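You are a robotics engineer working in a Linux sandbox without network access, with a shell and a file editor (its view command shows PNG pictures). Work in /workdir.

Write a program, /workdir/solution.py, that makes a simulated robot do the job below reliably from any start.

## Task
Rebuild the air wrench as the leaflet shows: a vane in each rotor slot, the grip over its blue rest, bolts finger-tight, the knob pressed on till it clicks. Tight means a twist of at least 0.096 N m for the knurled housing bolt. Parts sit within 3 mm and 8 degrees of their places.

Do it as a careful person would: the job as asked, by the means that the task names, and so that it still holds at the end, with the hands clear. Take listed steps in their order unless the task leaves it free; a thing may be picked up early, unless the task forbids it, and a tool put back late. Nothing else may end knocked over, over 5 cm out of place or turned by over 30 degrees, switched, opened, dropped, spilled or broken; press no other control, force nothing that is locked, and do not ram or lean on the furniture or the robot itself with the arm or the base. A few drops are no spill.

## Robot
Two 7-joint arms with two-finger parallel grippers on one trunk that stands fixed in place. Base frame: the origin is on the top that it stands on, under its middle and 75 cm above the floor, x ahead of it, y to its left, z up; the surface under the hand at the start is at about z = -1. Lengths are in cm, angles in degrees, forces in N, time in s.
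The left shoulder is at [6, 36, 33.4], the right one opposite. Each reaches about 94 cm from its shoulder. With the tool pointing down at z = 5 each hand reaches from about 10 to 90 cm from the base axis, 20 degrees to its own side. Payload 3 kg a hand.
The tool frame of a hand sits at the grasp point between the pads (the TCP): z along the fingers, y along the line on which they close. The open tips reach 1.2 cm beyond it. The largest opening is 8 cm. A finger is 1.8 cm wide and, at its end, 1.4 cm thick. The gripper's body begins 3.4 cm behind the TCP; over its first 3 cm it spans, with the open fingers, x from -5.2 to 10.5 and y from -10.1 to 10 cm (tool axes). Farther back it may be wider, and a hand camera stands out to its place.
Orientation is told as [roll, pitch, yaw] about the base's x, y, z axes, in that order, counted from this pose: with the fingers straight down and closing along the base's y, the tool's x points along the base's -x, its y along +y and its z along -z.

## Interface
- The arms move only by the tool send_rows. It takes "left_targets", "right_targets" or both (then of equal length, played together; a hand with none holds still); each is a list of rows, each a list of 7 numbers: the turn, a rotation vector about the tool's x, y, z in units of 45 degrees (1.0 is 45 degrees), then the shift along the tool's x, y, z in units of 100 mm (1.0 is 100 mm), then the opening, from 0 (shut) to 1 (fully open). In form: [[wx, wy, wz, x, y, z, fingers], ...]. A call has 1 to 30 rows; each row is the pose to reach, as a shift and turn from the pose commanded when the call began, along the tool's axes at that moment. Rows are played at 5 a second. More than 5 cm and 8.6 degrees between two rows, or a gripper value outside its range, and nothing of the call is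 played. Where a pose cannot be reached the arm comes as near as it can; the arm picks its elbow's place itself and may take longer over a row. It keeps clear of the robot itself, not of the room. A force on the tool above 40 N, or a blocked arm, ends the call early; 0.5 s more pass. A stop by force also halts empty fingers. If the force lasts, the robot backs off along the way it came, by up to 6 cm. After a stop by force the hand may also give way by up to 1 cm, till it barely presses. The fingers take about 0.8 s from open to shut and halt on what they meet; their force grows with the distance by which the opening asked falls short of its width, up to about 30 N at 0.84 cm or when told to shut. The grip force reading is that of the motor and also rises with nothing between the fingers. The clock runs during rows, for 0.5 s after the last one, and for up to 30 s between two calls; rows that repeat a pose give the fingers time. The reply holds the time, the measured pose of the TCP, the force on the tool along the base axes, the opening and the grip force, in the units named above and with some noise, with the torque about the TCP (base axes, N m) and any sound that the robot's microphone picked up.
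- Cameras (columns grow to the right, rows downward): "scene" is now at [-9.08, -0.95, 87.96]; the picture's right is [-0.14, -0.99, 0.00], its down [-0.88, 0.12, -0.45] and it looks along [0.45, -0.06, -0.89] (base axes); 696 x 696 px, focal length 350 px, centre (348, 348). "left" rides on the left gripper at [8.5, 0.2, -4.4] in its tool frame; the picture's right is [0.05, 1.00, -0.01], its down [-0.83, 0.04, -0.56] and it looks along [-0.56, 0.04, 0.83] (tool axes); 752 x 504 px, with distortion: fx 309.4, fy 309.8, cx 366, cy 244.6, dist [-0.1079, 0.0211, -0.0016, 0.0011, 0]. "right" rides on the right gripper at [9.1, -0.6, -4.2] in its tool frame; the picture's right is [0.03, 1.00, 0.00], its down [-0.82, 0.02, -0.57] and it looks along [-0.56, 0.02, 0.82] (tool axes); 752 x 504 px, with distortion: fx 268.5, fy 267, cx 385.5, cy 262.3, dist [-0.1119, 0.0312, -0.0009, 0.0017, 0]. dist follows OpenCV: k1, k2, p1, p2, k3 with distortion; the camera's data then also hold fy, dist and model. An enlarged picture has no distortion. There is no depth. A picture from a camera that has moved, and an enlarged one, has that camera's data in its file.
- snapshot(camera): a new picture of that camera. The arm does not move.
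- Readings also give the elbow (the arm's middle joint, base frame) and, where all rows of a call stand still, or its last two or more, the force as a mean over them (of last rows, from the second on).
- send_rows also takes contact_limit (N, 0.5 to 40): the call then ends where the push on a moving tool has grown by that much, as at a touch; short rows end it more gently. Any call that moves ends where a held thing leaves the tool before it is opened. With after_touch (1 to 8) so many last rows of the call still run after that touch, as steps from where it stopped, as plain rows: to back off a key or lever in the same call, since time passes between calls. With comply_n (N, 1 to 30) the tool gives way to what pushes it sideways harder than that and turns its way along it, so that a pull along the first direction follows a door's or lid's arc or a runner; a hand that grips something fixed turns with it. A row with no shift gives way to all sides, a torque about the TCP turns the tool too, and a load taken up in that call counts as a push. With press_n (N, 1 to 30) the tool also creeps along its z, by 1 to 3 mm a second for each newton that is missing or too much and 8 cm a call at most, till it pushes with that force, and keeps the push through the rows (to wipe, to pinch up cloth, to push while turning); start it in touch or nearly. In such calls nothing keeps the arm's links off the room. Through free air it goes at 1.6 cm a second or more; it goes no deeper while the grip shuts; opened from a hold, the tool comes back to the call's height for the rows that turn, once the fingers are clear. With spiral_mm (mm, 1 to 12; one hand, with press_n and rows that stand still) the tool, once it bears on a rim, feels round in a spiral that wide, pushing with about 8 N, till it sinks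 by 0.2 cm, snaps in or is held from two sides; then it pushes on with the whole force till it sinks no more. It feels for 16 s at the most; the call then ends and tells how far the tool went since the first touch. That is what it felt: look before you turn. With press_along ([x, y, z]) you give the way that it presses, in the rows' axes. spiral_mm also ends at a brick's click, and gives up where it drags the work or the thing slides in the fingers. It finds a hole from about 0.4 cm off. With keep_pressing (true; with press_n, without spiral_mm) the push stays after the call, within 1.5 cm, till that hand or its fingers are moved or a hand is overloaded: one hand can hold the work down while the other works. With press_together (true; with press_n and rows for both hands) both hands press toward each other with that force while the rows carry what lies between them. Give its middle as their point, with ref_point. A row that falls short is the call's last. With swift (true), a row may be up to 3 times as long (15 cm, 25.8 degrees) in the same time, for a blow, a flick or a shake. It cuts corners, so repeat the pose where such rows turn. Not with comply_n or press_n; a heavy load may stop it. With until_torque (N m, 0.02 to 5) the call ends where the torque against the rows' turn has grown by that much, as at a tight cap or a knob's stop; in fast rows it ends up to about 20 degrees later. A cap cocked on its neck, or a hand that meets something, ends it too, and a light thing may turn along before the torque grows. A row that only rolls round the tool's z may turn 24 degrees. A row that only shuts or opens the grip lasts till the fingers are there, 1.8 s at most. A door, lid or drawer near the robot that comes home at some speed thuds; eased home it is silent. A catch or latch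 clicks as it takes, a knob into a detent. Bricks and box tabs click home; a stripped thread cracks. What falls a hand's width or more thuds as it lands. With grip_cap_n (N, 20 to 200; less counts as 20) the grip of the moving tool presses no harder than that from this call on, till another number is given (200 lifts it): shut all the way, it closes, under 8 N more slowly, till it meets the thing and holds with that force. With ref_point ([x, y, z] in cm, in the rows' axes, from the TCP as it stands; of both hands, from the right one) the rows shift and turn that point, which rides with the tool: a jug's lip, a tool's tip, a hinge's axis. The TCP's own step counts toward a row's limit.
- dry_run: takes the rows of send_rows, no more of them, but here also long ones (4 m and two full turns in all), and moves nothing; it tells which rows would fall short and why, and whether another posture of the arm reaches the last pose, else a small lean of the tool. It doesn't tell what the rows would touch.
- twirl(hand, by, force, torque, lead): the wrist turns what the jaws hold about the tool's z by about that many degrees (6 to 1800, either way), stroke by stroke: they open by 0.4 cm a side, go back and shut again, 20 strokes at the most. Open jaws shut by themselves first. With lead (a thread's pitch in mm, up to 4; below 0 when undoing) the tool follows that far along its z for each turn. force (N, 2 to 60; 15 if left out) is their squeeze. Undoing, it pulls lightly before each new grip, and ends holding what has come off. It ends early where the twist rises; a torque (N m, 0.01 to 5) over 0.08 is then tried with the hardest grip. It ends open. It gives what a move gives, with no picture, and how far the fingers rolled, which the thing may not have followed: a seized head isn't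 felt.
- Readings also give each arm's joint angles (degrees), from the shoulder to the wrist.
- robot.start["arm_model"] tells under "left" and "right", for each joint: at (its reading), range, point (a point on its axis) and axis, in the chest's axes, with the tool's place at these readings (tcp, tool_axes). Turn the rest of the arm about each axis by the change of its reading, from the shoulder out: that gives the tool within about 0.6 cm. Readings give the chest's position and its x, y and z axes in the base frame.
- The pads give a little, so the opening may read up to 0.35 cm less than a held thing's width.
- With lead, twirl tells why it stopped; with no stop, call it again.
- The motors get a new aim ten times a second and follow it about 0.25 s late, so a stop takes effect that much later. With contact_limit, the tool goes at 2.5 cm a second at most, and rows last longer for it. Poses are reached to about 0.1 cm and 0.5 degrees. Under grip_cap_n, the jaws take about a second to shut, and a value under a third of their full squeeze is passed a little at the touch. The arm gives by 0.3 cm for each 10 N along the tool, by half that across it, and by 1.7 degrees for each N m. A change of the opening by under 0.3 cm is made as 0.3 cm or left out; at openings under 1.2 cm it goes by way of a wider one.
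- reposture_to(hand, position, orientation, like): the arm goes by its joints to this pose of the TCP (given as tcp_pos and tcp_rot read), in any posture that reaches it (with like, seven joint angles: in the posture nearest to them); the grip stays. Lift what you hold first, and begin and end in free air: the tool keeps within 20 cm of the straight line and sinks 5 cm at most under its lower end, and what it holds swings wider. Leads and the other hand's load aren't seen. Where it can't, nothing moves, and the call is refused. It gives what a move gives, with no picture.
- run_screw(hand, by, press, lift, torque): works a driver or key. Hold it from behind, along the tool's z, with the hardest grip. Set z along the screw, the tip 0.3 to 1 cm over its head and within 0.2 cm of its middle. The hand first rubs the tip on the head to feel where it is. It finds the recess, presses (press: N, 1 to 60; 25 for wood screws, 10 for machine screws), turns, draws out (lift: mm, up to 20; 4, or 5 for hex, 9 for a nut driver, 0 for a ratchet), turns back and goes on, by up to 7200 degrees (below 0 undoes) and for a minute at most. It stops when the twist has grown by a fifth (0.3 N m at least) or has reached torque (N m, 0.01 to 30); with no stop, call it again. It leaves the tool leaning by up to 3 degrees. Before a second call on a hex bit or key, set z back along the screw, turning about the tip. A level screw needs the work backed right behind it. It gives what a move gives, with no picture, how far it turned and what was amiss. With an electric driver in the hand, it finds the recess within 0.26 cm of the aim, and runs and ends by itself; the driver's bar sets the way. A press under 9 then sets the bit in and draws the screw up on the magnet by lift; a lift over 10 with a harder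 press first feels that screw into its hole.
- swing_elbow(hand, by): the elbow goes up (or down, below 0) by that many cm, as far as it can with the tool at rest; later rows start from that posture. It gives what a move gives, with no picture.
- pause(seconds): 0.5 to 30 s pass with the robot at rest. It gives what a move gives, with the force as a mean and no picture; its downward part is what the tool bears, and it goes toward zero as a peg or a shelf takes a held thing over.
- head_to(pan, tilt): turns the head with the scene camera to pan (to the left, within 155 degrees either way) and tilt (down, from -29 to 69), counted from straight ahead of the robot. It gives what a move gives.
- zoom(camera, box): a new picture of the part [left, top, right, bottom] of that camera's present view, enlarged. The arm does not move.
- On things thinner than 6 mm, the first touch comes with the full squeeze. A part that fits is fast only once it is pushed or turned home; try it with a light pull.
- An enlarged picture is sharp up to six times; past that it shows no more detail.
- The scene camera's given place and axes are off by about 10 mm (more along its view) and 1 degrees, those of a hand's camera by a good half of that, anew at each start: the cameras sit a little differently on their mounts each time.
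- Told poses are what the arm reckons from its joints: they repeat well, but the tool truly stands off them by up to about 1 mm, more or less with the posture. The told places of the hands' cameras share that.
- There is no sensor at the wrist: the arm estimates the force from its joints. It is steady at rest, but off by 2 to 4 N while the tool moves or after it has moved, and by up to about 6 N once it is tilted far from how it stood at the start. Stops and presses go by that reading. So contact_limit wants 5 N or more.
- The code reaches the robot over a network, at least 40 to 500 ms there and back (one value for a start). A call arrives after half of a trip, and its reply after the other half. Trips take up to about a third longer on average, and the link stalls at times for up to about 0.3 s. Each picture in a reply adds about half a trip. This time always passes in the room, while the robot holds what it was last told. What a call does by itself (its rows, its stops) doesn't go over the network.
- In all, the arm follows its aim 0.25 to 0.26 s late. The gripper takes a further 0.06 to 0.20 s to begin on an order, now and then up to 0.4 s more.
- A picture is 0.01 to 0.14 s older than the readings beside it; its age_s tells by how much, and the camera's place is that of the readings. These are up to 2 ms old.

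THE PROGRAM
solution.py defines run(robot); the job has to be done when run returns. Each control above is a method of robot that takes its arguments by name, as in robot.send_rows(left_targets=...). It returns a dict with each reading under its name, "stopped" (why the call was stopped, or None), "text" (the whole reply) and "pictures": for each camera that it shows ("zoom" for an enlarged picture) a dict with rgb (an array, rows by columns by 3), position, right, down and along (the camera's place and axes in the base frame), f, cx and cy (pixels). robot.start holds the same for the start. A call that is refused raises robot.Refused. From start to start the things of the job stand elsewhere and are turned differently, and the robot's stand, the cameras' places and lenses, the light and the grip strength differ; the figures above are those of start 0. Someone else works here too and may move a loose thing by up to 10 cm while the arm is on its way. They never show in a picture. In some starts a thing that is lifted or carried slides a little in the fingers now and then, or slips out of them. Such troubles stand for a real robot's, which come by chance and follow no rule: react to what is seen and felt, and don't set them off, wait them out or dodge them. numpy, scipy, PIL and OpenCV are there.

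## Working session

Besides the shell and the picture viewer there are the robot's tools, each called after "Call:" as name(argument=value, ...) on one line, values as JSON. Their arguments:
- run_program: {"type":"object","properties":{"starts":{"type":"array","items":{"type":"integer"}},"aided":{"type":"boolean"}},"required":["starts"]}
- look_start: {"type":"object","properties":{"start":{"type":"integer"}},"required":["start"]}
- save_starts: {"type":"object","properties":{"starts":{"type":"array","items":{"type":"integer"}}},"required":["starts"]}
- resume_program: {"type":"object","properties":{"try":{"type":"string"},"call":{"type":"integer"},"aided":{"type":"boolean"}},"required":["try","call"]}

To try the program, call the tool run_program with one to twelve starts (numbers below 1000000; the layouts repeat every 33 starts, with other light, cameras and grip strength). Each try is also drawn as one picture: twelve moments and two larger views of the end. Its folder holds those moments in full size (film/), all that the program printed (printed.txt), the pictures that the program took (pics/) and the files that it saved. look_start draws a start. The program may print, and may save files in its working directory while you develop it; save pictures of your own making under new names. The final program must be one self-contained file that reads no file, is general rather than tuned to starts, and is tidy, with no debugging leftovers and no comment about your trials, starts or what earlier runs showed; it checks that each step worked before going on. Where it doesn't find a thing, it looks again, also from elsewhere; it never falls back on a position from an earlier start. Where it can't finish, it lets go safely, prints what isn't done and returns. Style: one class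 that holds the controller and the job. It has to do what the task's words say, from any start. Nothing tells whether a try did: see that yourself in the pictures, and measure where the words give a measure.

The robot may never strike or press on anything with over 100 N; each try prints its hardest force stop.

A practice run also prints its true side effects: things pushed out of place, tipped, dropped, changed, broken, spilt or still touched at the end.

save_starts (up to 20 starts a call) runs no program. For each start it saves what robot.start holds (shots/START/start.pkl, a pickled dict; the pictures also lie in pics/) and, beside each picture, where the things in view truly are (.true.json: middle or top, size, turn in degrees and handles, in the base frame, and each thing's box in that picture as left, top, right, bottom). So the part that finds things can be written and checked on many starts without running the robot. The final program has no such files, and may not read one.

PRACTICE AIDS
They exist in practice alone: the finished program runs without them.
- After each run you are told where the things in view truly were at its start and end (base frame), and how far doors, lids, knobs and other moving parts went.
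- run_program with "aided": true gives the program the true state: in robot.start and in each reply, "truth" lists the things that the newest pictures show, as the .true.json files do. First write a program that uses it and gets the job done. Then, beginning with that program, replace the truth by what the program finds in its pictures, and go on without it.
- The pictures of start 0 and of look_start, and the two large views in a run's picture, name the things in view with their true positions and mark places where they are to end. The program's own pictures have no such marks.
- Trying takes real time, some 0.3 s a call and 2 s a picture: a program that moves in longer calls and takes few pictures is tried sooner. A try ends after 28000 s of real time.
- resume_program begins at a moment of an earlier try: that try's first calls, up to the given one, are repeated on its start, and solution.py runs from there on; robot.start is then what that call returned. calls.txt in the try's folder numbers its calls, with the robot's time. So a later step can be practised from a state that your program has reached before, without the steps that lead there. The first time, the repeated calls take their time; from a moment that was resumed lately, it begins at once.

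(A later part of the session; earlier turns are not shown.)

```bash
cd /workdir; sed -n 1,360p src/e_job.py
```

```text
    # ------------------------------------------------------------ planning

    def way_in(self, kind):
        """The poses through which the next part has to come down: from where it meets its first guide to its seat."""
        there = {part.kind.name: part.pose for part in self.placed}
        count = sum(part.kind is kind for part in self.placed)
        nose = self.nose.pose

        def over(T, point, height, yaw=0):
            return pose(*apply(T, point)[:2], nose[2, 3] + height, yaw_of(T) + yaw)

        def keyed(axis, height, to_pin):
            """Turned so that its hole meets the pin, and drawn by that share from the axis toward it."""
            x, y, _ = apply(there['pin'], (0, 0, height + 1.1)) - axis
            return pose(*axis[:2], nose[2, 3] + height, np.degrees(np.arctan2(y, x))) @ pose(to_pin * (np.hypot(x, y) - PIN_AT[0]))

        if kind is FRONT:
            return [keyed(nose[:3, 3], height, to_pin) for height, to_pin in ((5.5, 1), (0.5, 0), (-0.3, 0))]
        if kind is ROTOR:
            past_pin = min(apply(inv(nose) @ there['pin'], (0, 0, 6.6))[0] - 2.5, 0)
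            return [over(nose, (x, 0, 0), height, 30) for x, height in ((past_pin, 3.4), (0, 1.2), (0, -1.6))]
        if kind is CYLINDER:
            axis = apply(there['rotor'], (0, 0, 6.45)) + 0.05 * nose[:3, 0]
            return [keyed(axis, 5.5, 1), keyed(axis, 4.85, 0), keyed(nose[:3, 3], 0.5, 0)]
        if kind is REAR:
            axis = apply(there['rotor'], (0, 0, 7.5))
            return [keyed(axis, 6.45, 0), keyed(axis, 5.6, 0.5), keyed(axis, 4.9, 0.3)]
        if kind is VANE:
            slot = there['rotor'] @ pose(yaw=60 * count)
            out = (0.862 + 2.27 + apply(inv(slot) @ there['cylinder'], (-0.22, 0, 4.4))[0]) / 2
            return [over(slot, (out, 0, 6.45), 4.9), over(slot, (out, 0, 4.3), 0.5)]
        if kind is HOUSING:
            return [pose(*there['rear plate'][:2, 3], nose[2, 3] + z, yaw_of(nose)) for z in (5.8, 4.5)] + [raised(nose, 0.8), nose]
        if kind is BOLT:
            return [over(T, (*BOLTS_AT[count], 0), z) for T, z in ((there['cover'], 7.2), (nose, 1), (nose, -0.3))]
        T, point, heights, yaw = {
            'pin': (nose, (*PIN_AT, 0), (-0.3, -1.1), 0),
            'bearing': (there.get('rear plate', nose), (0, 0, 0), (6.5, 5.7) if count else (-0.3, -1.1), 0),
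            'cover': (there.get('housing'), (0, 0, 6.6), (6.7, 6.6), 0),
            'knob': (there.get('cover'), (0, 0, 2.6), (9.2, 8.2), 0)}[kind.name]
        return [over(T, point, height, yaw) for height in heights]

    def awkwardness(self, poses, relief, drop, *gaps):
        """What each pose of a hand costs, for each arm, and by how much it has to stay higher."""
        costs = np.array([np.maximum(strain(hand, poses), np.minimum(strain(hand, raised(poses, 14)), 12)) + self.trespass(hand, poses)
                          for hand in self.hands])
        costs[:, ~upright(poses)] = np.inf
        lifts = np.zeros(len(poses))
        for k in np.array_split(np.flatnonzero(np.isfinite(costs).any(0)), 8):
            tight, near, wide = np.maximum(hand_shortfalls(relief, poses[k], *gaps), 0)
            lifts[k] = tight
            costs[:, k] += (np.where(tight > drop, np.inf, 3 * tight / (drop + 0.1))
                            + 2.5 * np.minimum(3 * (near - tight), 1) + 0.8 * np.minimum(3 * (wide - tight), 1))
        for hand, cost in zip(self.hands, costs):
            k = np.isfinite(cost)
            cost[k] += np.where(arm_shortfall(relief[0], hand, poses[k], 1) > 0, np.inf, 4 * (arm_shortfall(relief[0], hand, poses[k]) > 0))
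        return costs, lifts

    def options(self, part, goal, relief, finely=False):
        """Ways to take a part from where it is to its seat or to a place on the bench, the easiest first."""
        kind, options, picks = part.kind, [], 0
        if norm(goal[:2, 3] - self.nose.pose[:2, 3]) < 5:
            drop, period = kind.drop, kind.period or 10
        else:
            drop, period = 0.2, kind.period if kind in (HOUSING, COVER, ROTOR, VANE) else 20
        spins = np.array([pose(yaw=a) for a in range(0, 360, period)])
        outward = goal[:2, 3] - self.nose.pose[:2, 3]
        for g, G in holds(part, finely):
            pick_costs = self.awkwardness(part.pose @ G, relief, 0.3 * has_fallen(part), g.opening, g.width)[0] + g.cost
            if kind in (FRONT, REAR, CYLINDER):
                pick_costs += 0.6 * (1 + G[:, 0, 0])
            usable = np.isfinite(pick_costs).any(0)
            if not usable.any():
                continue
            G, pick_costs, picks = G[usable], pick_costs[:, usable], picks + usable.sum()
            puts, index = np.unique((goal @ spins @ G[:, None]).reshape(-1, 16).round(4) + 0, axis=0, return_inverse=True)
            puts, index = puts.reshape(-1, 4, 4), index.reshape(len(G), -1)
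            put_costs, lifts = self.awkwardness(puts, relief, drop, g.opening)
            if 1 < norm(outward) < 4:
                put_costs += 0.4 * (1 + puts[:, :2, 0] @ unit(outward))
            costs = pick_costs[:, :, None] + put_costs[:, index]
            options += [Record(cost=costs[h, i, s], hand=self.hands[h], grip=g, hold=G[i], spin=spins[s], lie=part.pose,
                               pick=part.pose @ G[i], put=puts[index[i, s]], lift=lifts[index[i, s]])
                        for h, i, s in np.argwhere(np.isfinite(costs))]
        if picks < 10 and len(options) < 10 * len(spins) and not finely:
            return self.options(part, goal, narrowly(relief), finely=True)
        return sorted(options, key=lambda option: option.cost)

    def plan(self, part, path, finely=False):
        """The easiest of those ways that the arm can truly follow."""
        relief = self.relief([part])
        options = [o for T in either_way_up(part)
                   for o in self.options(make_part(part.kind, T), path[-1], narrowly(relief) if finely else relief, finely)]
        if not options:
            return None
        options.sort(key=lambda o: o.cost + 2 * sum(o.hand is way.hand and alike(o.pick, way.pick) for way in self.tried_ways))
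        entry = path[0][2, 3] - path[-1][2, 3]
        for _ in range(40):
            if not options:
                break
            way = options[0]
            hand, other = way.hand, self.other(way.hand)
            if other.post != 'parked':
                if self.trespass(hand, way.pick) > 0.2 or norm(way.pick[:2, 3] - other.shoulder[:2]) < 30:
                    self.park(other)
                else:
                    self.watch(other)
            there = [*self.routes(hand, hand.aim, standoff(way.pick), relief)[0], way.pick]
            put = raised(way.put, way.lift)
            load = Record(part=part, pose=inv(way.hold), sag=sag(part, way.grip))
            way.onward = [*self.routes(hand, way.pick, raised(put, entry + 2), relief, load)[0], put, raised(put, -1)]
            end = 'pick' if not self.in_reach(hand, there) else 'put' if not self.in_reach(hand, there + way.onward) else None
            if end is None:
                part.pose = way.lie
                return way
            options = [o for o in options if o.hand is not hand or not alike(getattr(o, end), getattr(way, end), 0.2 if finely else 0.35)]
        return None if finely else self.plan(part, path, finely=True)

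    # ------------------------------------------------------------ handling

    def hand_parts(self, hand):
        H, gap = self.measured(hand), self.reading[hand.name + '_finger_gap']
        return [make_part(PALM, H), *(make_part(FINGER, H @ pose(yaw=a) @ pose(y=gap / 2)) for a in (0, 180))]

    def neighbours(self, part):
        return [self.nose] + [p for p in self.placed + self.spare if p is not part and norm(middle(p) - middle(part)) < 16]

    def look_closely(self, way, part):
        """Measures a part on the bench from two sides, and ends over it. Tells whether it is there."""
        hand, kind, over = way.hand, part.kind, standoff(way.pick)
        around, spot, heights, views = surroundings(part), apply(part.pose, way.grip.at), self.relief([part])[0], []
        bare = thinned(skin(part)[skin(part)[:, 2] > part.buried], 0.5)

        def shade(H):
            return hidden(heights, (H @ hand.bracket)[:3, 3], bare)

        posts = [self.viewpoint(hand, spot, yaw_of(over) + a, 54, distance) for distance in (15, 22) for a in range(-135, 181, 45)]
        posts.sort(key=lambda H: strain(hand, H) + H[2, 3] / 2 + 9 * alike(H, over) + abs(wrap(yaw_of(H) - yaw_of(over))) / 40 + 15 * shade(H))
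        for _ in range(2 if has_fallen(part) or shade(over) > 0.3 else 1):
            if self.go_to_first(hand, posts):
                views.append(self.photo(hand, around))
                posts = [H for H in posts if 30 < abs(wrap(yaw_of(H) - yaw_of(hand.aim))) < 150]
        if not self.travel(hand, over, gap=way.grip.opening + 0.6):
            raise LookupError(f'the arm did not get to the {kind.name}')
        if len(views) < 2:
            views.append(self.photo(hand, around))
        poses = [part.pose @ pose(yaw=a) for a in (range(-24, 25, 8) if kind is VANE else (-8, 0, 8) if kind.period else (0,))]
        if has_fallen(part) and kind in (ROTOR, KNOB):
            poses += [T @ pose(z=kind.height, pitch=180) for T in poses]
        found = search(views, [patch(view, around) for view in views], kind, poses, 0.08, 4 + 4 * (kind is VANE), part.buried, 0.3,
                       lambda p: norm(middle(p) - middle(part)) < 1.6, self.neighbours(part))
        found = [p for p in found if p.score and p.support > 0.25 and p.supports.min() > 0.15]
        if found:
            part.pose, part.support = self.not_sunk(found[0]).pose, found[0].support
        return bool(found)

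    def still_there(self, hand, part):
        seen, view, hiders = Record(**vars(part)), self.photo(hand, surroundings(part)), self.hand_parts(hand) + self.neighbours(part)
        if len(seen_edges(part.kind.shape, part.pose, eye_of(view)[:3, 3], hiders)[0]) < 15 + len(part.kind.shape.edges) / 25:
            return True
        fit([view], [seen], [loose(seen, (0.2, 0.2, 0), 0, pose(*middle(part)))], 0.3, hiders)
        return seen.support > 0.2 and norm(middle(seen) - middle(part)) < 0.3

    def lose(self, part, what):
        self.spare = [p for p in self.spare if p is not part]
        self.lost.append(part)
        raise LookupError(f'the {part.kind.name} {what}')

    def pick_up(self, part, path):
        """Takes a part in a way that can end on the path. Returns the way, or None if there is none."""
        for _ in range(3):
            way = self.plan(part, path)
            if way is None:
                return None
            hand, g = way.hand, way.grip
            self.tried_ways.append(way)
            if not self.look_closely(way, part):
                self.refuted.append(part)
                self.lose(part, 'is not where it was')
            grasp = part.pose @ way.hold
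            change = inv(way.pick) @ grasp
            relief = self.relief([part])
            clash = hand_shortfalls(narrowly(relief), grasp, g.opening, g.width)[0]
            if norm(change[:3, 3]) < 0.8 and norm(turn_of(change)) < 8 and clash < 0.25 + 0.15 * has_fallen(part):
                break
            self.tried_ways.pop()
        else:
            raise LookupError(f'the {part.kind.name} cannot be made out')
        roomy = hand_shortfalls(relief, grasp, g.opening + 0.6)[1] < max(clash, 0) + 0.05
        flat = has_fallen(part) and part.kind in THIN and clash > -0.2
        if not self.move(hand, raised(grasp, 2.5), gap=g.opening + 0.6 * roomy, pace=2) or not self.in_reach(hand, [grasp, *way.onward]):
            raise LookupError(f'the arm cannot carry the {part.kind.name} from this posture')
        if not self.still_there(hand, part):
            self.lose(part, 'has been moved')
        arrived = self.move(hand, raised(grasp, 0.3 * flat), pace=0.5, contact_limit=TOUCH)
        if not arrived and hand.aim[2, 3] > grasp[2, 3] + 0.15 + 0.2 * flat:
            raise LookupError(f'the fingers did not get round the {part.kind.name}')
        if flat:
            self.push(hand, raised(grasp, -0.25), 3, 0.1)
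        if part.kind.height < 1 or part.kind is ROTOR:
            self.steady(hand, grasp, grasp[:3, 3])
        while has_fallen(part) and hand.gap > max(g.width, 1.55):
            self.move(hand, hand.aim, gap=hand.gap - 0.31)
        self.move(hand, hand.aim, gap=0)
        hand.load = Record(part=part, pose=squared(inv(self.measured(hand)) @ part.pose, g), grip=g, sag=sag(part, g),
                           home=part.pose, taken=self.measured(hand))
        self.check_grip(hand)
        self.move(hand, raised(hand.aim, 1), raised(hand.aim, 4), pace=1)
        self.check_grip(hand)
        return way

    def holding(self, hand):
        gap, width = self.reading[hand.name + '_finger_gap'], hand.load.grip.width
        return max(0.1, width - 0.5) < gap < width + 0.3

    def check_grip(self, hand):
        if not self.holding(hand):
            part = hand.load.part
            self.let_go(hand)
            self.lose(part, 'is not in the fingers')

    def landmarks(self):
        """What can still be seen of the wrench."""
        names = [part.kind.name for part in self.placed]
        first = names.index('housing') if 'housing' in names else 0
        hidden = [VANE, PIN] if 'rear plate' in names else []
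        return [self.nose] + [part for k, part in enumerate(self.placed)
                              if k >= first and part.kind not in hidden and (k or 'front plate' not in names)]

    def follow_pin(self):
        """Once the cylinder hides the pin, the pin is taken to run through its hole."""
        there = {part.kind.name: part for part in self.placed}
        if 'cylinder' in there:
            foot = apply(self.nose.pose, (*PIN_AT, -1.1))
            along = unit(apply(there['cylinder'].pose, (*PIN_AT, 4.4)) - foot)
            there['pin'].pose = twist(foot, np.degrees(np.cross((0, 0, 1), along)))

    def look_at_work(self, hand, part):
        """Pictures of a part at the wrench from both hands, each trued on the wrench itself."""
        self.follow_pin()
        marks = self.landmarks()
        hiders = [*marks, part, *self.hand_parts(hand)]
        points = np.vstack([apply(p.pose, p.kind.shape.edges[::5, :3]) for p in (*marks, part)])
        views = [self.photo(h, points) for h in (hand, self.other(hand))]
        H = views[0].told.pose @ inv(hand.bracket)
        fit(views, marks, [*(loose(view.told, 0.08, 0.05) for view in views),
                           *(loose(p, (0.02, 0.02, 0), (0.3, 0.3, 1) if p.kind in (*THIN, ROTOR) else (0, 0, 0.3)) for p in marks[1:])], 0.25, hiders)
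        return views, hiders, H

    def measure_load(self, hand, afresh=False):
        """Finds how the part lies in the hand, and tells whether it has stayed as it was."""
        self.check_grip(hand)
        load, part = hand.load, hand.load.part
        part.pose, part.buried = self.measured(hand) @ load.pose, -np.inf
        views, hiders, H = self.look_at_work(hand, part)
        part.pose, pinch = H @ load.pose, H @ pose(*apply(load.pose, load.grip.at))
        starts = [pinch @ pose(x, 0, z, pitch=turn) @ inv(pinch) @ part.pose for x, z, turn in SLIDES]
        roll, yaw = ((1, 0) if load.grip.width < 0.3 else (2, 2)) if afresh else (0.1, 0.1)
        free = loose(part, (0.3, 0.1 if afresh else 0.01, 0.3), (roll, 4, yaw), pinch)
        fit(views, [part], [loose(part, 0.012, 0.1, pinch)], 0.1, hiders)
        unmoved, support = part.pose, part.support
        best_fit(views, part, starts, free, hiders)
        corners = part.kind.shape.edges[:, :3] * (part.kind.period > 0, part.kind.period > 0, 1)
        slid = part.support > support + 0.12 and norm(apply(unmoved, corners) - apply(part.pose, corners), axis=1).max() > 0.25
        if not slid and not afresh:
            part.pose, part.support = unmoved, support
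        load.pose = inv(H) @ part.pose
        return not slid

    def show(self, hand, H):
        """Brings a part over the wrench and measures it. A thin one is turned so that the cameras see it from two sides."""
        pivot = pose(*(H @ hand.load.pose)[:3, 3])
        poses = [pivot @ pose(yaw=a) @ inv(pivot) @ H for a in ((0, 25, -25, 50, -50) if hand.load.part.kind in THIN else (0,))]
        poses.sort(key=lambda T: strain(hand, T) + 8 * (T[:2, 0] @ polar(1, 110 * hand.side)) ** 4 + norm(T - H) / 2)
        if not any(self.travel(hand, T) for T in poses):
            raise LookupError(f'the arm did not get to the wrench with the {hand.load.part.kind.name}')
        self.watch(self.other(hand))
        self.measure_load(hand, afresh=True)

    def insert(self, way):
        """Lines the part up over its guide, lowers it by touch and lets it go."""
        hand, kind = way.hand, way.hand.load.part.kind
        lift, force = way.lift + 0.3 * (kind is VANE), 25 if kind is PIN else 10 if kind in (HOUSING, KNOB) else 6
        wiggles = () if kind in (PIN, VANE) else WIGGLES

        def hand_at(stage, height=0.0):
            return raised(self.way_in(kind)[stage], height) @ way.spin @ inv(hand.load.pose)

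        def level(goal):
            return raised(hand.aim, goal[2, 3] - hand.aim[2, 3])

        def line_up(offset):
            for allowed in (0.04, 0.06, 0.09):
                tip = apply(self.way_in(kind)[0], (*PIN_AT, 0) if kind in (FRONT, CYLINDER) else (0, 0, 0))
                self.steady(hand, offset @ hand_at(0, 0.4), tip)
                if not self.measure_load(hand):
                    return False
                if miss(self.measured(hand), offset @ hand_at(0, 0.4), tip) < allowed:
                    break
            return True

        def lower():
            end = hand_at(-1, lift)
            entered = max(hand_at(0, -0.4), end, key=lambda H: H[2, 3])
            short = self.push(hand, level(entered), 10 if kind is PIN else 6 if kind is BEARING else 4, 0.15, wiggles * (kind is BEARING))
            if short > 0.25 or entered is end or not self.measure_load(hand):
                return
            end = hand_at(-1, lift)
            for goal in [hand_at(stage) for stage in range(1, len(self.way_in(kind)) - 1)] + [end]:
                if end[2, 3] <= goal[2, 3] and self.push(hand, goal, force, 0.3, wiggles) > 0.2:
                    return

        for offset in [np.eye(4)] * 2 + [pose(*polar(0.07, a)) for a in (0, 180, 90, 270)]:
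            self.show(hand, hand_at(0, 3.2))
            if norm(turn_of(inv(hand.aim) @ hand_at(0))) > 5:
                self.move(hand, hand_at(0, 3.2))
            if line_up(offset):
                lower()
            self.check_grip(hand)
            if self.measured(hand)[2, 3] < hand_at(-1, max(kind.drop, lift + (0.18 if kind is BEARING else 0.3)))[2, 3]:
                return self.let_go(hand)
            self.move(hand, level(hand_at(0, 1)), pace=0.5)
        raise LookupError(f'the {kind.name} does not go in')

    def on_the_wrench(self, part):
        x, y, z = middle(part) - self.nose.pose[:3, 3]
        return np.hypot(x, y) < 4 and z > -1

    def let_go(self, hand):
        part, opening = hand.load.part, hand.load.grip.opening
        part.pose = self.measured(hand) @ hand.load.pose
        if self.on_the_wrench(part):
            self.at_seat = part
        self.move(hand, hand.aim, gap=opening)
        hand.load = None
        reached = self.reading[hand.name + '_finger_gap']
        if reached < opening - 0.3:
            self.move(hand, hand.aim, gap=reached)
        self.move(hand, raised(hand.aim, 2), pace=1)
        self.move(hand, raised(hand.aim, 4), gap=opening + 2 * (part is self.at_seat))

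    def press(self, hand, part, seat, force):
        """Presses a part toward its seat with the tips of the shut fingers, where it stands highest."""
        points = apply(part.pose, ring(part.kind.rim, part.kind.height)[::2 if part.kind.rim else 99])
        top = seat[2, 3] + part.kind.height
        poses = np.array([pose(x, y, z + 1.2, yaw_of(hand.aim) + a) for x, y, z in points for a in range(0, 360, 30)])
        costs = self.awkwardness(raised(poses, top + 1.2 - poses[:, 2, 3]), self.relief([part]), 0.2, 0)[0][int(hand is self.hands[1])]
        costs += norm((poses - hand.aim)[:, :3, 0], axis=1) - 20 * poses[:, 2, 3]
        H = poses[costs.argmin()]
        if np.isfinite(costs.min()) and self.travel(hand, raised(H, 4), gap=0):
            self.move(hand, raised(H, 0.5), pace=2)
            self.push(hand, raised(H, top + 1.2 - H[2, 3]), force, 0.25, WIGGLES * (part.kind not in (*THIN, KNOB)), beyond=0.4)
            self.move(hand, raised(H, 5), pace=2)
            self.move(hand, hand.aim, gap=5)

    def measure_seated(self, hand, part, seat):
        """Looks at a part that was let go, and tells whether it sits in its seat."""
        kind, released = part.kind, part.pose
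        part.pose = seat
```

```bash
cd /workdir; sed -n 361,700p src/e_job.py; cat dev/hooks.py; cat dev/t39.py
```

```text
        views, hiders, _ = self.look_at_work(hand, part)
        if kind is VANE:
            return self.measure_vane(views, hiders, part)
        starts = [raised(seat, height) for height in np.arange(0, max(released[2, 3] - seat[2, 3], 0) + 0.6, 0.4)]
        best_fit(views, part, starts, loose(part, (0, 0, 0.2), 0.7) if kind in (PIN, BOLT) else loose(part, 0.2, 3), hiders)
        if part.support < 0.2 or colour_share(views[:1], kind, part.pose) < 0.05:
            self.lose(part, 'is not at its seat')
        x, y, z = middle(part) - middle(make_part(kind, seat))
        seated = np.hypot(x, y) < 0.45 and z < 0.16 and lean_of(part.pose) < (6 if kind in (KNOB, PIN) else 3)
        if seated and kind not in (*THIN, ROTOR):
            part.pose = pose(*middle(part)[:2], seat[2, 3], yaw_of(part.pose))
        return seated

    def measure_vane(self, views, hiders, vane):
        """A vane in its seat shows only by its colour, in the slot's mouth and neither above nor beside it."""
        seat = vane.pose
        mouth, above, beside = ([coloured(view, apply(seat, lattice(np.arange(-4, 5) / 10, y, z)), 'orange') for view in views]
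                                for y, z in ((np.arange(-3, 4) / 15, 4.3), ((-0.1, 0.1), 5.1), ((-0.55, 0.55), 4.4)))
        if min(above) > 0.45:
            best_fit(views, vane, [raised(seat, height) for height in np.arange(0.8, 4, 0.4)], loose(vane, 0.1, 3), hiders)
            if vane.support > 0.3 and colour_share(views, VANE, vane.pose) > 0.7:
                return False
        vane.pose = seat
        if max(mouth) < 0.2 or min(beside) > 0.45:
            self.lose(vane, 'is not in its slot')
        return True

    def square_up(self):
        """Pinches the cylinder and the rear plate into line, so that the housing can pass over them."""
        cylinder, rear = (next(p for p in self.placed if p.kind is kind) for kind in (CYLINDER, REAR))
        for _ in range(3):
            if norm((apply(cylinder.pose, (0, 0, 4.4)) - rear.pose[:3, 3])[:2]) < 0.06:
                return
            pinches = [(hand, self.nose.pose @ pose(z=5.1, yaw=yaw)) for hand in self.hands for yaw in (0, 180)]
            hand, H = min(pinches, key=lambda pinch: strain(*pinch) + (pinch[0].post is not None))
            self.watch(self.other(hand))
            if self.travel(hand, raised(H, 5), gap=7.2) and self.move(hand, H, pace=0.5, contact_limit=TOUCH):
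                self.steady(hand, H, H[:3, 3])
                self.move(hand, hand.aim, gap=0)
            self.move(hand, hand.aim, gap=7.2)
            self.move(hand, raised(hand.aim, 7), pace=1)
            views, hiders, _ = self.look_at_work(hand, rear)
            fit(views, [cylinder], [loose(cylinder, (0.3, 0.3, 0), 0)], 0.4, hiders)

    def roomy_spots(self, part):
        """Places on the bench with room for a hand all round, the best first."""
        taken = self.relief([part], [make_part(HOUSING, self.nose.pose)])[0] > self.bench + 0.2
        room = cv2.distanceTransform((~taken).astype(np.uint8), cv2.DIST_L2, 5) * MAP_CELL
        spots = lattice(np.arange(24, 59, 2.0), np.arange(-46, 47, 2.0), self.bench)
        reach = np.array([norm((spots - hand.shoulder)[:, :2], axis=1) for hand in self.hands])
        costs = abs(reach - np.clip(reach, 38, 58)) / 3 + norm(spots - middle(part), axis=1) / 15
        costs += np.maximum(13 - room[map_cells(spots)], 0) + 99 * (room[map_cells(spots)] < (11 if part.kind is HOUSING else 6))
        costs += 99 * (norm(spots - middle(part), axis=1) < 8 * (not has_fallen(part)))
        best = []
        for _ in range(3):
            best.append(spots[costs.min(0).argmin()])
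            costs[costs.min(1).argmin()] += 4
            costs += 50 * (norm(spots - best[-1], axis=1) < 12)
        return best

    def ease(self, part, relief):
        """The cost of the easiest way to bring a part over the wrench."""
        return min([99] + [way.cost for way in self.options(part, raised(self.nose.pose, 9), relief)[:1]])

    def can_be_taken(self, part, without):
        relief = narrowly(self.relief([part, *without]))
        return any(np.isfinite(self.awkwardness(part.pose @ G, relief, 0.3, g.opening, g.width)[0]).any() for g, G in holds(part, finely=True))

    def set_aside(self, part):
        """Moves a part to a spot from where it is easy to take. Tells whether there was a way."""
        kind, relief = part.kind, self.relief([part], [make_part(HOUSING, self.nose.pose)])
        rests = [] if kind in THIN or (kind is ROTOR and has_fallen(part)) else kind.rests[:1]
        if kind in THIN or has_fallen(part):
            rests += kind.brinks or [T for T in kind.rests if 45 < lean_of(T) < 135][:1 + (kind is HOUSING)]
        for rest in rests * self.can_be_taken(part, []):
            centre = apply(rest, kind.shape.skin.mean(0)) * (1, 1, 0)
            for spot in self.roomy_spots(part):
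                goals = [pose(*spot, a) @ pose(*-centre) @ rest for a in range(0, 360, 45)]
                if kind is HOUSING or lean_of(rest) > 45:
                    goals.sort(key=lambda T: self.ease(make_part(kind, T), relief))
                else:
                    del goals[1:]
                for goal in goals[:4]:
                    way = self.pick_up(part, [goal])
                    if way:
                        self.set_down(way.hand, goal @ way.spin @ inv(way.hand.load.pose))
                        self.tried_ways = []
                        return True
        return False

    def set_down(self, hand, H):
        if not self.travel(hand, raised(H, 3 + hand.load.sag)):
            raise LookupError(f'the {hand.load.part.kind.name} could not be set down')
        self.push(hand, raised(H, -0.6), 8 if hand.load.sag else 4, 0.3)
        self.let_go(hand)

    def drags(self, part):
        """Strokes of a fingertip that bears on a part and draws it toward open ground: hand, gap, start and shift, the best first."""
        relief, points = narrowly(self.relief([part])), skin(part)
        own = np.full(MAP_SIZE, -WALL, np.float32)
        stamp(own, points)
        own = cv2.morphologyEx(own, cv2.MORPH_CLOSE, np.ones((3, 3)))
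        tall = np.maximum(relief[0] - self.bench - 1, 0).clip(0, 8)
        crowding = sum(cv2.GaussianBlur(grow(tall, reach / MAP_CELL), (0, 0), reach / MAP_CELL) for reach in (1, 3))
        targets = thinned(points * (1, 1, 0), 0.6 if part.kind in THIN else 1.5)
        turns = np.array([pose(yaw=yaw_of(self.nose.pose) + a, pitch=tilt) @ pose(x - np.clip(tilt / 20, -0.9, 0.9), 0, 1.2)
                          for a in range(0, 360, 15) for tilt in (0, -10, 10, -20, 20, 35, 50, 60) for x in ((0,) if tilt else (-0.5, 0.5))])
        found = []
        for gap, aside in ((0, -0.9), (0, 0.9), (4, -2.7), (4, 2.7), (8, -5), (8, 5)):
            starts = (np.array([pose(*target) for target in targets])[:, None] @ turns @ pose(y=aside)).reshape(-1, 4, 4)
            tips = apply(starts, [(0, -aside, -1.2)])[:, 0]
            starts = raised(starts, shortfall(own, starts, finger_points(gap)[::3]))
            free = shortfall(relief[0], starts, np.vstack([finger_points(gap)[::7], PALM_POINTS[::5]])) < 0
            starts, tips = starts[free], tips[free]
            costs = np.array([strain(hand, starts) for hand in self.hands]) + norm((tips - points.mean(0))[:, :2], axis=1)
            order = np.argsort(costs.min(0))[:np.isfinite(costs).any(0).sum()]
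            order = order[np.unique(np.geomspace(1, len(order) + 1, 150, endpoint=False).astype(int) - 1)] if len(order) else order
            starts, tips = starts[order], tips[order]
            costs = self.awkwardness(starts, relief, 0, gap)[0] / 3 + norm((tips - points.mean(0))[:, :2], axis=1) / 2
            costs += [sum(alike(start, H, 0.15) for H in self.tried_starts) for start in starts]
            for heading in yaw_of(self.nose.pose) + np.arange(0, 360, 22.5):
                alive, along = np.flatnonzero(np.isfinite(costs).any(0)), np.array([*polar(1, heading), 0])
                uphill = np.clip(shortfall(own, pose(*0.45 * along) @ starts, finger_points(gap)[::3]) / 0.45, -0.6, 0.6)
                in_vain = sum(max(along @ way, 0) ** 2 for at, way in self.tried_drags if norm(at - middle(part)) < 1.2)
                for length in np.arange(0.7, 8, 0.7):
                    shift = length * along
                    alive = alive[hand_shortfalls(relief[:2], pose(*shift) @ starts[alive], gap)[0] < 0]
                    if not len(alive):
                        break
                    blocked = sum(other.kind.shape.has(apply(inv(other.pose), points + shift + (0, 0, 0.2))).mean()
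                                  for other in self.known() if other is not part)
                    total = (costs[:, alive] - 3 * uphill[alive] + 3 * in_vain + crowding[map_cells(points + shift)].mean()
                             + 12 * blocked - min(length, 3))
                    h, k = np.unravel_index(total.argmin(), total.shape)
                    found.append((total[h, k], self.hands[h], gap, starts[alive[k]], shift))
                    if blocked > 0.4:
                        break
        return [stroke[1:] for stroke in sorted(found, key=lambda stroke: stroke[0])]

    def drag_out(self, part):
        """Draws a part that cannot be gripped to where there is more room. It then has to be found anew."""
        tried = []
        for hand, gap, start, shift in self.drags(part):
            if len(tried) > 40 or any(hand is h and alike(start, H, 0.15) for h, H in tried):
                continue
            tried.append((hand, start))
            self.tried_starts.append(start)
            self.park(self.other(hand))
            if self.travel(hand, raised(start, 3), gap) and self.in_reach(hand, [start, pose(*shift) @ start]):
                self.tried_drags.append((middle(part), unit(shift)))
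                if self.move(hand, raised(start, 0.4), pace=0.5, contact_limit=TOUCH) or hand.aim[2, 3] < start[2, 3] + 1.2:
                    self.push(hand, raised(start, -0.5), 3, 0.1)
                    pressed = raised(hand.aim, -DRAG * GIVE)
                    self.move(hand, pressed)
                    self.move(hand, pose(*shift) @ pressed, pace=0.25, contact_limit=2 * TOUCH)
                    part.pose = pose(*shift) @ part.pose
                self.move(hand, raised(hand.aim, 1), raised(hand.aim, 6), pace=1)
                self.lose(part, 'has been drawn into the open')

    def make_room(self):
        """Moves away the parts that would be hard to get at once the wrench has grown."""
        stack, wrench = make_part(CYLINDER, raised(self.nose.pose, 2.2)), make_part(HOUSING, raised(self.nose.pose, 1))
        left = sorted(self.spare, key=lambda p: norm(middle(p) - middle(stack)))
        gone = []
        for number, kind in list(enumerate(ORDER))[len(self.placed):]:
            for part in [p for p in left if p.kind is kind and all(p is not g for g in gone)][:1]:
                gone.append(part)
                if number > len(self.placed) and kind not in THIN and norm(middle(part) - middle(stack)) < 30:
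                    relief = self.relief(gone, [wrench if kind in (COVER, KNOB) else stack])
                    if self.ease(part, relief) > 6:
                        self.set_aside(part)

    def fetch(self, kind):
        """Takes up a part of this kind, if need be after moving it or its neighbours."""
        self.look_for([kind], all_over=True)
        path = self.way_in(kind)
        for _ in range(4):
            parts = sorted((p for p in self.spare if p.kind is kind), key=lambda p: norm(middle(p) - path[0][:3, 3]))
            for part in parts[:1] if self.on_the_wrench(parts[0]) else parts:
                if has_fallen(part) and len(self.tried_ways) > 3:
                    self.tried_ways = []
                    self.drag_out(part)
                way = self.pick_up(part, path)
                if way:
                    return way
            near = sorted((p for p in self.spare if p.buried < self.bench), key=lambda p: norm(middle(p) - middle(parts[0])))
            near = [p for p in near if norm(middle(p) - middle(parts[0])) < 20]
            helpful = [p for p in near if self.can_be_taken(parts[0], [p])] or near * self.can_be_taken(parts[0], near)
            if not any(self.set_aside(p) for p in helpful):
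                self.drag_out(parts[0])
                if not any(self.set_aside(p) for p in near):
                    break
        self.refuted.append(parts[0])
        self.lose(parts[0], 'cannot be taken')

    # ------------------------------------------------------------ the job

    def drive_home(self, hand, part):
        """Presses a part at its seat as far as it needs it. Tells whether it sits."""
        kind = part.kind
        press_fit = kind in (PIN, KNOB) or not self.placed
        for force in (26, 32, 36) if press_fit else (0, 14, 24, 32):
            if force:
                self.press(hand, part, self.way_in(kind)[-1], force)
            if self.measure_seated(hand, part, self.way_in(kind)[-1]) and (self.clicked or kind is not KNOB):
                self.spare = [p for p in self.spare if p is not part]
                self.placed.append(part)
                return True
        return False

    def second_look(self, part):
        """Looks again, from another side, at a part that was last known at its seat. Tells whether it sits."""
        seat = self.way_in(part.kind)[-1]
        hand = min(self.hands, key=lambda hand: norm(hand.shoulder - seat[:3, 3]))
        self.watch(self.other(hand))
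        yaws = wrist_state(hand, seat)[2] + self.parking + np.array([0, -40, 40, -80])
        self.go_to_first(hand, [self.viewpoint(hand, apply(seat, (0, 0, part.kind.height)), yaw, 56, 17) for yaw in yaws])
        self.measure_seated(hand, part, seat)
        if part.kind in self.missing():
            self.spare.append(part)
        return lean_of(part.pose) < 12 and self.drive_home(hand, part)

    def install(self, kind):
        part, self.at_seat = self.at_seat, None
        if part and self.second_look(part):
            return
        if kind is HOUSING:
            self.square_up()
        way = self.fetch(kind)
        hand, part, self.clicked = way.hand, way.hand.load.part, False
        self.insert(way)
        if not self.drive_home(hand, part):
            raise LookupError(f'the {kind.name} does not sit right')
        self.at_seat = None

    def tighten(self, bolt):
        """Runs a bolt down, with the fingers above the cover's hub. Then it turns it on with a deep grip until it bears the twist."""
        head, cover_top = apply(bolt.pose, (0, 0, 8.9)), self.nose.pose[2, 3] + 7.2
        x, y, _ = head - self.nose.pose[:3, 3]
        pinches = [(hand, pose(*head[:2], cover_top + 1.45, np.degrees(np.arctan2(y, x)) + a)) for hand in self.hands for a in (0, 180)]
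        hand, deep = min(pinches, key=lambda pinch: 4 * strain(*pinch) + (pinch[0].post is not None))
< truncated lines 242-260 >
...r a in range(23, -26, -2)], until_torque=float(torque))
            stops += 'torque' in (self.reading['stopped'] or '')
            self.move(hand, hand.aim, gap=2.4)
            if stops == 2:
                break
        self.move(hand, raised(deep, 3), raised(deep, 6), pace=1.5)
        if not self.measure_seated(hand, bolt, pose(*head[:2], cover_top - 8)) or stops < 2:
            raise LookupError('a bolt is not tight')
        self.tight.append(bolt)

    def withdraw(self):
        """Empties the hands, lifts them clear and parks them in an easy posture."""
        for hand in self.hands:
            hand.aim = self.measured(hand)
            if hand.load:
                self.park(self.other(hand))
                H, taken = hand.load.home @ inv(hand.load.pose), hand.load.taken
                self.set_down(hand, taken if abs(H - taken)[2].max() < 0.2 else H)
            elif hand.post is None:
                self.move(hand, raised(hand.aim, 5), pace=1)
        for hand in sorted(self.hands, key=lambda hand: hand.post is None):
            self.park(hand, unwind=True)

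    def persist(self, step, *arguments):
        """Tries a step again and again, each time from a fresh posture and in another way."""
        self.tried_ways, troubles = [], []
        for self.parking in PARKING:
            try:
                if troubles:
                    self.withdraw()
                if troubles and self.holders:
                    self.take_stock(self.overview())
                return step(*arguments)
            except (LookupError, self.robot.Refused) as trouble:
                troubles.append(trouble)
        raise RuntimeError(troubles[-1])

    def work(self):
        if self.nose is None:
            self.persist(self.get_to_know_the_bench)
        for kind in ORDER[len(self.placed):]:
            if not self.placed or kind is HOUSING:
                self.persist(self.make_room)
            for bolt in self.placed[-3:] if kind is KNOB else []:
                self.persist(self.tighten, bolt)
            self.persist(self.install, kind)
        for hand in self.hands:
            self.park(hand)

    def give_up(self, trouble):
        steps = [f'fit the {kind.name}' for kind in ORDER[len(self.placed):]] + ['tighten a bolt'] * (3 - len(self.tight))
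        print(f'Stopped: {trouble}. Not done: {", ".join(steps) or "park the arms"}.')
        try:
            self.persist(self.withdraw)
        except RuntimeError as second_trouble:
            print(f'The arms are not parked: {second_trouble}.')


def run(robot):
    mechanic = Mechanic(robot)
    try:
        mechanic.work()
    except RuntimeError as trouble:
        mechanic.give_up(trouble)


# ================= development hooks
import pickle as _pk, time as _time, traceback as _tb, base64 as _b64, zlib as _zl
_CAP = 6500; _LOG = []; _ST = Record(n=0, m=None, t0=_time.time(), truth={}, depth=0)
def log(*a):
    m = _ST.m
    with open('log.txt', 'a') as f: f.write(f"[{_ST.n} {m.reading.get('clock', 0) if m else 0:.0f}s] " + ' '.join(str(x) for x in a) + '\n')
def fm(T, n=2):
    return '(' + ','.join(f'{x:.{n}f}' for x in T[:3, 3]) + f'|y{yaw_of(T):.1f} l{lean_of(T):.1f})'
def fd(T):
    return '(' + ','.join(f'{x:.2f}' for x in T[:3, 3]) + '|' + ','.join(f'{x:.1f}' for x in turn_of(T)) + ')'
class _Robot:
    def __init__(s, r): s.r = r; s.start = r.start; s.Refused = r.Refused
    def __getattr__(s, name):
        def call(**k):
            if _time.time() - _ST.t0 > _CAP: raise TimeoutError('dev cap')
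            try: out = getattr(s.r, name)(**k)
            except s.r.Refused as e: log('REFUSED', name, e); raise
            _ST.n += 1
            opts = {a: b for a, b in k.items() if 'targets' not in a}
            h = k.get('hand') or ('left' if 'left_targets' in k else 'right')
            if name == 'dry_run':
                if 'every row is in' not in out['text']: log('  dry', h, out['text'][:200].replace('\n', ' '))
            elif name != 'zoom':
                extra = {a: b for a, b in out.items() if not a.startswith(('left_', 'right_', 'chest', 'head', 'text', 'pictures', 'clock', 'truth', 'stopped')) and 'joints allow' not in a and 'times' not in a and 'stops so' not in a}
                if out['stopped'] or extra or name not in ('send_rows', 'pause', 'head_to') or set(opts) - {'contact_limit', 'pan', 'tilt', 'seconds'}:
                    log('  ', name, h, opts, out.get(h + '_tcp_pos'), 'F', out.get(h + '_ft_force'), 'gap', out.get(h + '_finger_gap'), str(out['stopped'])[:110], str(extra)[:400] if extra else '')
            for t in out.get('truth') or []: _ST.truth[t['name'], tuple(t['centre'])] = t
            return out
        return call
def _draw(view, parts, hiders=()):
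    im = (255 * (view.rgb[..., ::-1] / 255.) ** .75).astype('u1').copy()
    for k, part in enumerate(parts):
        P, _ = seen_edges(part.kind.shape, part.pose, eye_of(view)[:3, 3], [h for h in hiders if h is not part]); P = P[P[:, 2] > part.buried]
        for p in project(view, P):
            if abs(p).max() < 1e4: cv2.circle(im, tuple(int(c) for c in np.round(p * 16)), 14, (0, 255, 0) if k == len(parts) - 1 else (255, 0, 255), -1, cv2.LINE_AA, 4)
    return im
def _save(name, views, parts, hiders=()):
    cv2.imwrite(f'o{_ST.n:04d}_{name.replace(" ", "")}.jpg', np.hstack([cv2.copyMakeBorder(_draw(v, parts, hiders), 0, max(len(w.rgb) for w in views) - len(v.rgb), 0, 0, 0) for v in views]), [cv2.IMWRITE_JPEG_QUALITY, 88])
def _pp(p): return dict(kind=p.kind.name, pose=p.pose, buried=p.buried, rest={k: v for k, v in vars(p).items() if k not in ('kind', 'pose', 'buried')})
def _vv(v): return dict(png=cv2.imencode('.png', v.rgb)[1], f=v.f, centre=v.centre, told=v.told.pose, mount=v.mount.pose)
def _wrap(owner, name, before=None, after=None):
    g = globals()
    old = getattr(owner, name, None) if owner else g.get(name)
    if old is None: return
    def new(*a, **k):
        b = before(*a, **k) if before else None
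        r = old(*a, **k)
        if after: after(r, b, *a, **k)
        return r
    setattr(owner, name, new) if owner else g.__setitem__(name, new)
def _stray_after(r, b, views, masks, kind, bench, lik):
    log('find_stray', kind.name, ' '.join(f'{fm(p.pose, 1)}{p.score:.2f}' for p in r), f'{_time.process_time() - b:.0f}s'); _save('stray', views, r)
    _pk.dump(([_vv(v) for v in views], [np.packbits(m) for m in masks], [kind.name], bench, _state(_ST.m, False)), open(f'g{_ST.n:04d}.pkl', 'wb'))
_wrap(None, 'find_stray', before=lambda *a: _time.process_time(), after=_stray_after)
def _parts_after(r, b, views, masks, wanted, bench, fallen=None):
    fallen = fallen and _pp(fallen)
    log('find_parts', len(wanted), fallen and fallen['kind'], ' '.join(f'{p.kind.name[:3]}{fm(p.pose, 1)}{p.score:.2f}' for p in r)); _save('find', views, r)
    _pk.dump(([_vv(v) for v in views], [np.packbits(m) for m in masks], [k.name for k in wanted], bench, fallen), open(f'f{_ST.n:04d}.pkl', 'wb'))
_wrap(None, 'find_parts', after=_parts_after)
_wrap(Mechanic, 'calibrate', after=lambda r, b, s, h: log('calibrated', h.name, fd(h.mount.pose), 'nose', fm(s.nose.pose, 3), round(s.nose.support, 2)))
_wrap(Mechanic, '__init__', after=lambda r, b, s, robot: setattr(_ST, 'm', s))
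def _dump(m): _pk.dump(_state(m), open(f's{len(m.placed):02d}_{m.reading["clock"]:.1f}.pkl', 'wb'))
_wrap(Mechanic, 'install', before=lambda s, k: (log('=====', k.name, len(s.placed), 'wall', round(_time.time() - _ST.t0)), _dump(s)))
_wrap(Mechanic, 'plan', after=lambda w, b, s, p, g, **k: log('fine' if k else 'plan', p.kind.name, fm(p.pose), *((w.hand.name, f'cost {w.cost:.1f} w{w.grip.width} pick', fm(w.pick, 1), 'put', fm(w.put, 1), f'lift {w.lift:.2f}') if w else ['NONE'])))
_wrap(Mechanic, 'photo', after=lambda v, b, s, h, p: setattr(_ST, 'views', [*getattr(_ST, 'views', []), v][-2:]))
_wrap(Mechanic, 'look_closely', before=lambda s, h, p: p.pose, after=lambda r, b, s, h, p: (log('close', r, fm(p.pose), 'chg', fd(inv(b) @ p.pose), f'sup {p.support:.2f}'), _save('close' + p.kind.name, _ST.views, [p]), _pk.dump(([_vv(v) for v in _ST.views], _pp(p), b), open(f'c{_ST.n:04d}.pkl', 'wb'))))
def _work_after(r, b, s, h, p):
    _ST.work = r; _ST.shift = [round(norm((inv(t) @ v.told.pose)[:3, 3]), 2) for v, t in zip(r[0], _ST.tolds[-2:])]
    _pk.dump(dict(views=[dict(_vv(v), raw=t) for v, t in zip(r[0], _ST.tolds[-2:])], hiders=[_pp(x) for x in r[1]], H=r[2]), open(f'w{_ST.n:04d}.pkl', 'wb'))
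_ST.tolds = []
_wrap(Mechanic, 'enlarged', after=lambda v, *a: _ST.tolds.append(v.told.pose))
_wrap(Mechanic, 'look_at_work', after=_work_after)
_wrap(Mechanic, 'measure_load', before=lambda s, h, **k: h.load.pose, after=lambda r, b, s, h, **k: (log('show' if k else 'load', 'ok' if r else 'SLID', fd(inv(b) @ h.load.pose), f'sup {h.load.part.support:.2f}'), _save('load' + h.load.part.kind.name, _ST.work[0], [*s.landmarks(), h.load.part], _ST.work[1])))
_wrap(Mechanic, 'measure_seated', after=lambda r, b, s, h, p, seat: (log('SEATED' if r else 'NOT SEATED', p.kind.name, fd(inv(seat) @ p.pose), 'in nose', fm(inv(s.nose.pose) @ p.pose), f'sup {p.support:.2f}'), _save('seat' + p.kind.name, _ST.work[0], [*s.landmarks(), p], _ST.work[1])))
_wrap(Mechanic, 'let_go', before=lambda s, h, *a: log('let go at', fm(inv(s.nose.pose) @ s.measured(h) @ h.load.pose), 'F', s.reading[h.name + '_ft_force']))
_ST.trace = []
_wrap(Mechanic, 'send', after=lambda r, b, s, h, poses, **k: _ST.trace.append((h.aim, s.measured(h), s.reading[h.name + '_ft_force'])))
def _push_after(r, b, s, h, goal, force, *a, **k):
    off = h.load.pose if h.load else pose(z=-1.2)
    log(f'  push {force}N left {r:.2f}:', ' '.join('%.2f/%.0f' % ((inv(s.nose.pose) @ m @ off)[2, 3], (m[2, 3] - a[2, 3]) / GIVE) for k, (a, m, f) in enumerate(_ST.trace) if k in (0, len(_ST.trace) - 1) or m[2, 3] - a[2, 3] > 2.5 * GIVE), 'xy', (inv(s.nose.pose) @ s.measured(h) @ off)[:2, 3].round(2), 'F', np.round(max((f for a, m, f in _ST.trace), key=norm, default=0)))
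_wrap(Mechanic, 'push', before=lambda *a, **k: _ST.trace.clear(), after=_push_after)
def _noisy(name):
    old = getattr(Mechanic, name)
    def new(*a):
        try: return old(*a)
        except LookupError as e: log('TROUBLE', repr(e), *([] if type(e) is LookupError else [_tb.format_exc()])); raise
    setattr(Mechanic, name, new)
for _n in ('install', 'make_room', 'tighten', 'get_to_know_the_bench', 'withdraw'): _noisy(_n)
_wrap(Mechanic, 'tighten', before=lambda s, b: (log('===== tighten wall', round(_time.time() - _ST.t0)), _dump(s)))
_wrap(Mechanic, 'make_room', before=lambda s: (log('===== make room'), _dump(s)))
_wrap(Mechanic, 'set_aside', before=lambda s, p: log('ASIDE', p.kind.name))
_wrap(None, 'fit', after=lambda r, b, views, parts, *a: setattr(_ST, 'fitted', parts))
_wrap(Mechanic, 'still_there', after=lambda r, b, s, h, p: (log('still', r, fd(inv(p.pose) @ _ST.fitted[0].pose), f'sup {_ST.fitted[0].support:.2f}'), _save('still' + p.kind.name, _ST.views[-1:], _ST.fitted)))
_wrap(Mechanic, 'square_up', after=lambda r, b, s: log('squared', *[p.kind.name[:3] + fm(inv(s.nose.pose) @ p.pose) for p in s.placed if p.kind in KEYED]))
_wrap(Mechanic, 'scan_spot', before=lambda s, spot, kinds: log('NOTE scan', np.round(spot), [k.name for k in s.missing() if k in kinds]))
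_wrap(Mechanic, 'second_look', before=lambda s, p: log('NOTE second look'))
_wrap(Mechanic, 'drags', after=lambda r, b, s, p: log('NOTE drags', len(r), apply(inv(s.nose.pose) @ p.pose, [(0, 0, 0), (0, 0, p.kind.height)]).round(1).tolist(), *[(h.name, g, fm(inv(s.nose.pose) @ S), (v @ s.nose.pose[:3, :3]).round(1).tolist()) for h, g, S, v in r[:1]]))
#MORE
def _state(m, full=True):
    if getattr(_ST, 'first', None) is None and m.first_view: _ST.first = dict(_vv(m.first_view), png=cv2.imencode('.jpg', m.first_view.rgb, [cv2.IMWRITE_JPEG_QUALITY, 80])[1])
    return dict(first=getattr(_ST, 'first', None) if full else None, lost=[_pp(p) for p in m.lost], bench=m.bench, leaflet=m.leaflet, wood=m.wood.astype('f2'), nose=_pp(m.nose), spare=[_pp(p) for p in m.spare], placed=[_pp(p) for p in m.placed], n=_ST.n, furniture=[_pp(p) for p in m.holders],
                cams=[{k: ({a: (b.shape if a == 'rgb' else b) for a, b in v.items()} if k == 'lens' else v) for k, v in vars(h).items()} for h in (*m.hands, m.head)])
def _restore(robot, blob):
    d = _pk.loads(_zl.decompress(_b64.b64decode(blob))); m = Mechanic.__new__(Mechanic); m.robot = robot; _ST.m = m
    K = {k.name: k for k in (*ORDER, NOSE, RACK, BLOCK)}
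    mk = lambda p: Record(kind=K[p['kind']], pose=p['pose'], buried=p['buried'], **p['rest'])
    m.bench, m.leaflet, m.wood, m.nose = d['bench'], d['leaflet'], d['wood'].astype(float), mk(d['nose'])
    m.spare, m.placed = [mk(p) for p in d['spare']], [mk(p) for p in d['placed']]
    m.clicked = False; m.parking = 20; m.at_seat = None; v = d.get('first'); m.first_view = v and make_view(cv2.imdecode(v['png'], 1), v['f'], v['centre'], v['told'], Record(pose=v['mount'])); m.lost, m.tight, m.tried_ways, m.tried_posts = [], [], [], []; m.refuted = []; m.tried_starts = []; m.tried_drags = []; m.lost = [mk(p) for p in d.get('lost', [])]
    m.holders = [mk(p) for p in d.get('furniture', [])]
    if not m.holders:
        m.holders = [make_part(k, m.nose.pose @ pose(x, y, -NOSE_HEIGHT)) for k, x, y in ((RACK, -7, -11.95), (BLOCK, 22, -11))]
        x, y, _ = apply(inv(m.nose.pose), m.wood).T; m.wood = m.wood[(y > -7) | (y < -16)]
    cams = [Record(**c) for c in d['cams']]
    for c in cams: c.lens['rgb'] = np.zeros(c.lens['rgb'], 'u1')
    m.hands, m.head = cams[:2], cams[2]; _ST.n = d['n']; m.reading = {}; m.reading = robot.pause(seconds=0.5)
    return m
from lib import *
def scores(views, part):
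    P, directions = seen_edges(part.kind.shape, np.eye(4), np.array([0, 0, 60.0]))
    telling = abs((unit(P * (1, 1, 0)) * directions).sum(1)) > 0.3
    telling &= P[:, 2] > P[telling, 2].max() - 0.05
    A=np.arange(-part.kind.period / 2, part.kind.period / 2, 0.5)
    turns = np.array([part.pose @ pose(yaw=a) for a in A])
    P, Q = apply(turns, P[telling]), apply(turns, P[telling] + 0.01 * directions[telling]); out=[]
    for view in views:
        uv = project(view, P)
        across = unit(project(view, Q) - uv)[..., ::-1] * (-1, 1)
        across *= max(1.0, 0.04 * view.f / norm(eye_of(view)[:3, 3] - part.pose[:3, 3]))
        tone = cv2.GaussianBlur(view.tone, (0, 0), 1)
        contrast = norm(sample(tone, uv + across) - sample(tone, uv - across), axis=2)
        out.append((contrast / (contrast + 15)).mean(1))
    return A,np.array(out)
for f in sorted(glob.glob('../runs/039_start14/c*.pkl')+glob.glob('../runs/038_start1[0-9]/c*.pkl')):
    vs,p,b=pickle.load(open(f,'rb')); p=unp(p)
    if p.kind in (REAR,FRONT,CYLINDER):
        A,s=scores([unv(v) for v in vs],p); S=s.sum(0); k=S.argmax(); print(f[8:],p.kind.name[:4],s[:,k].round(2),'%.2f next %.2f'%(S[k],S[abs(wrap(A-A[k]))>15].max()),'chg %.0f'%wrap(yaw_of(p.pose)-yaw_of(b)))
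```

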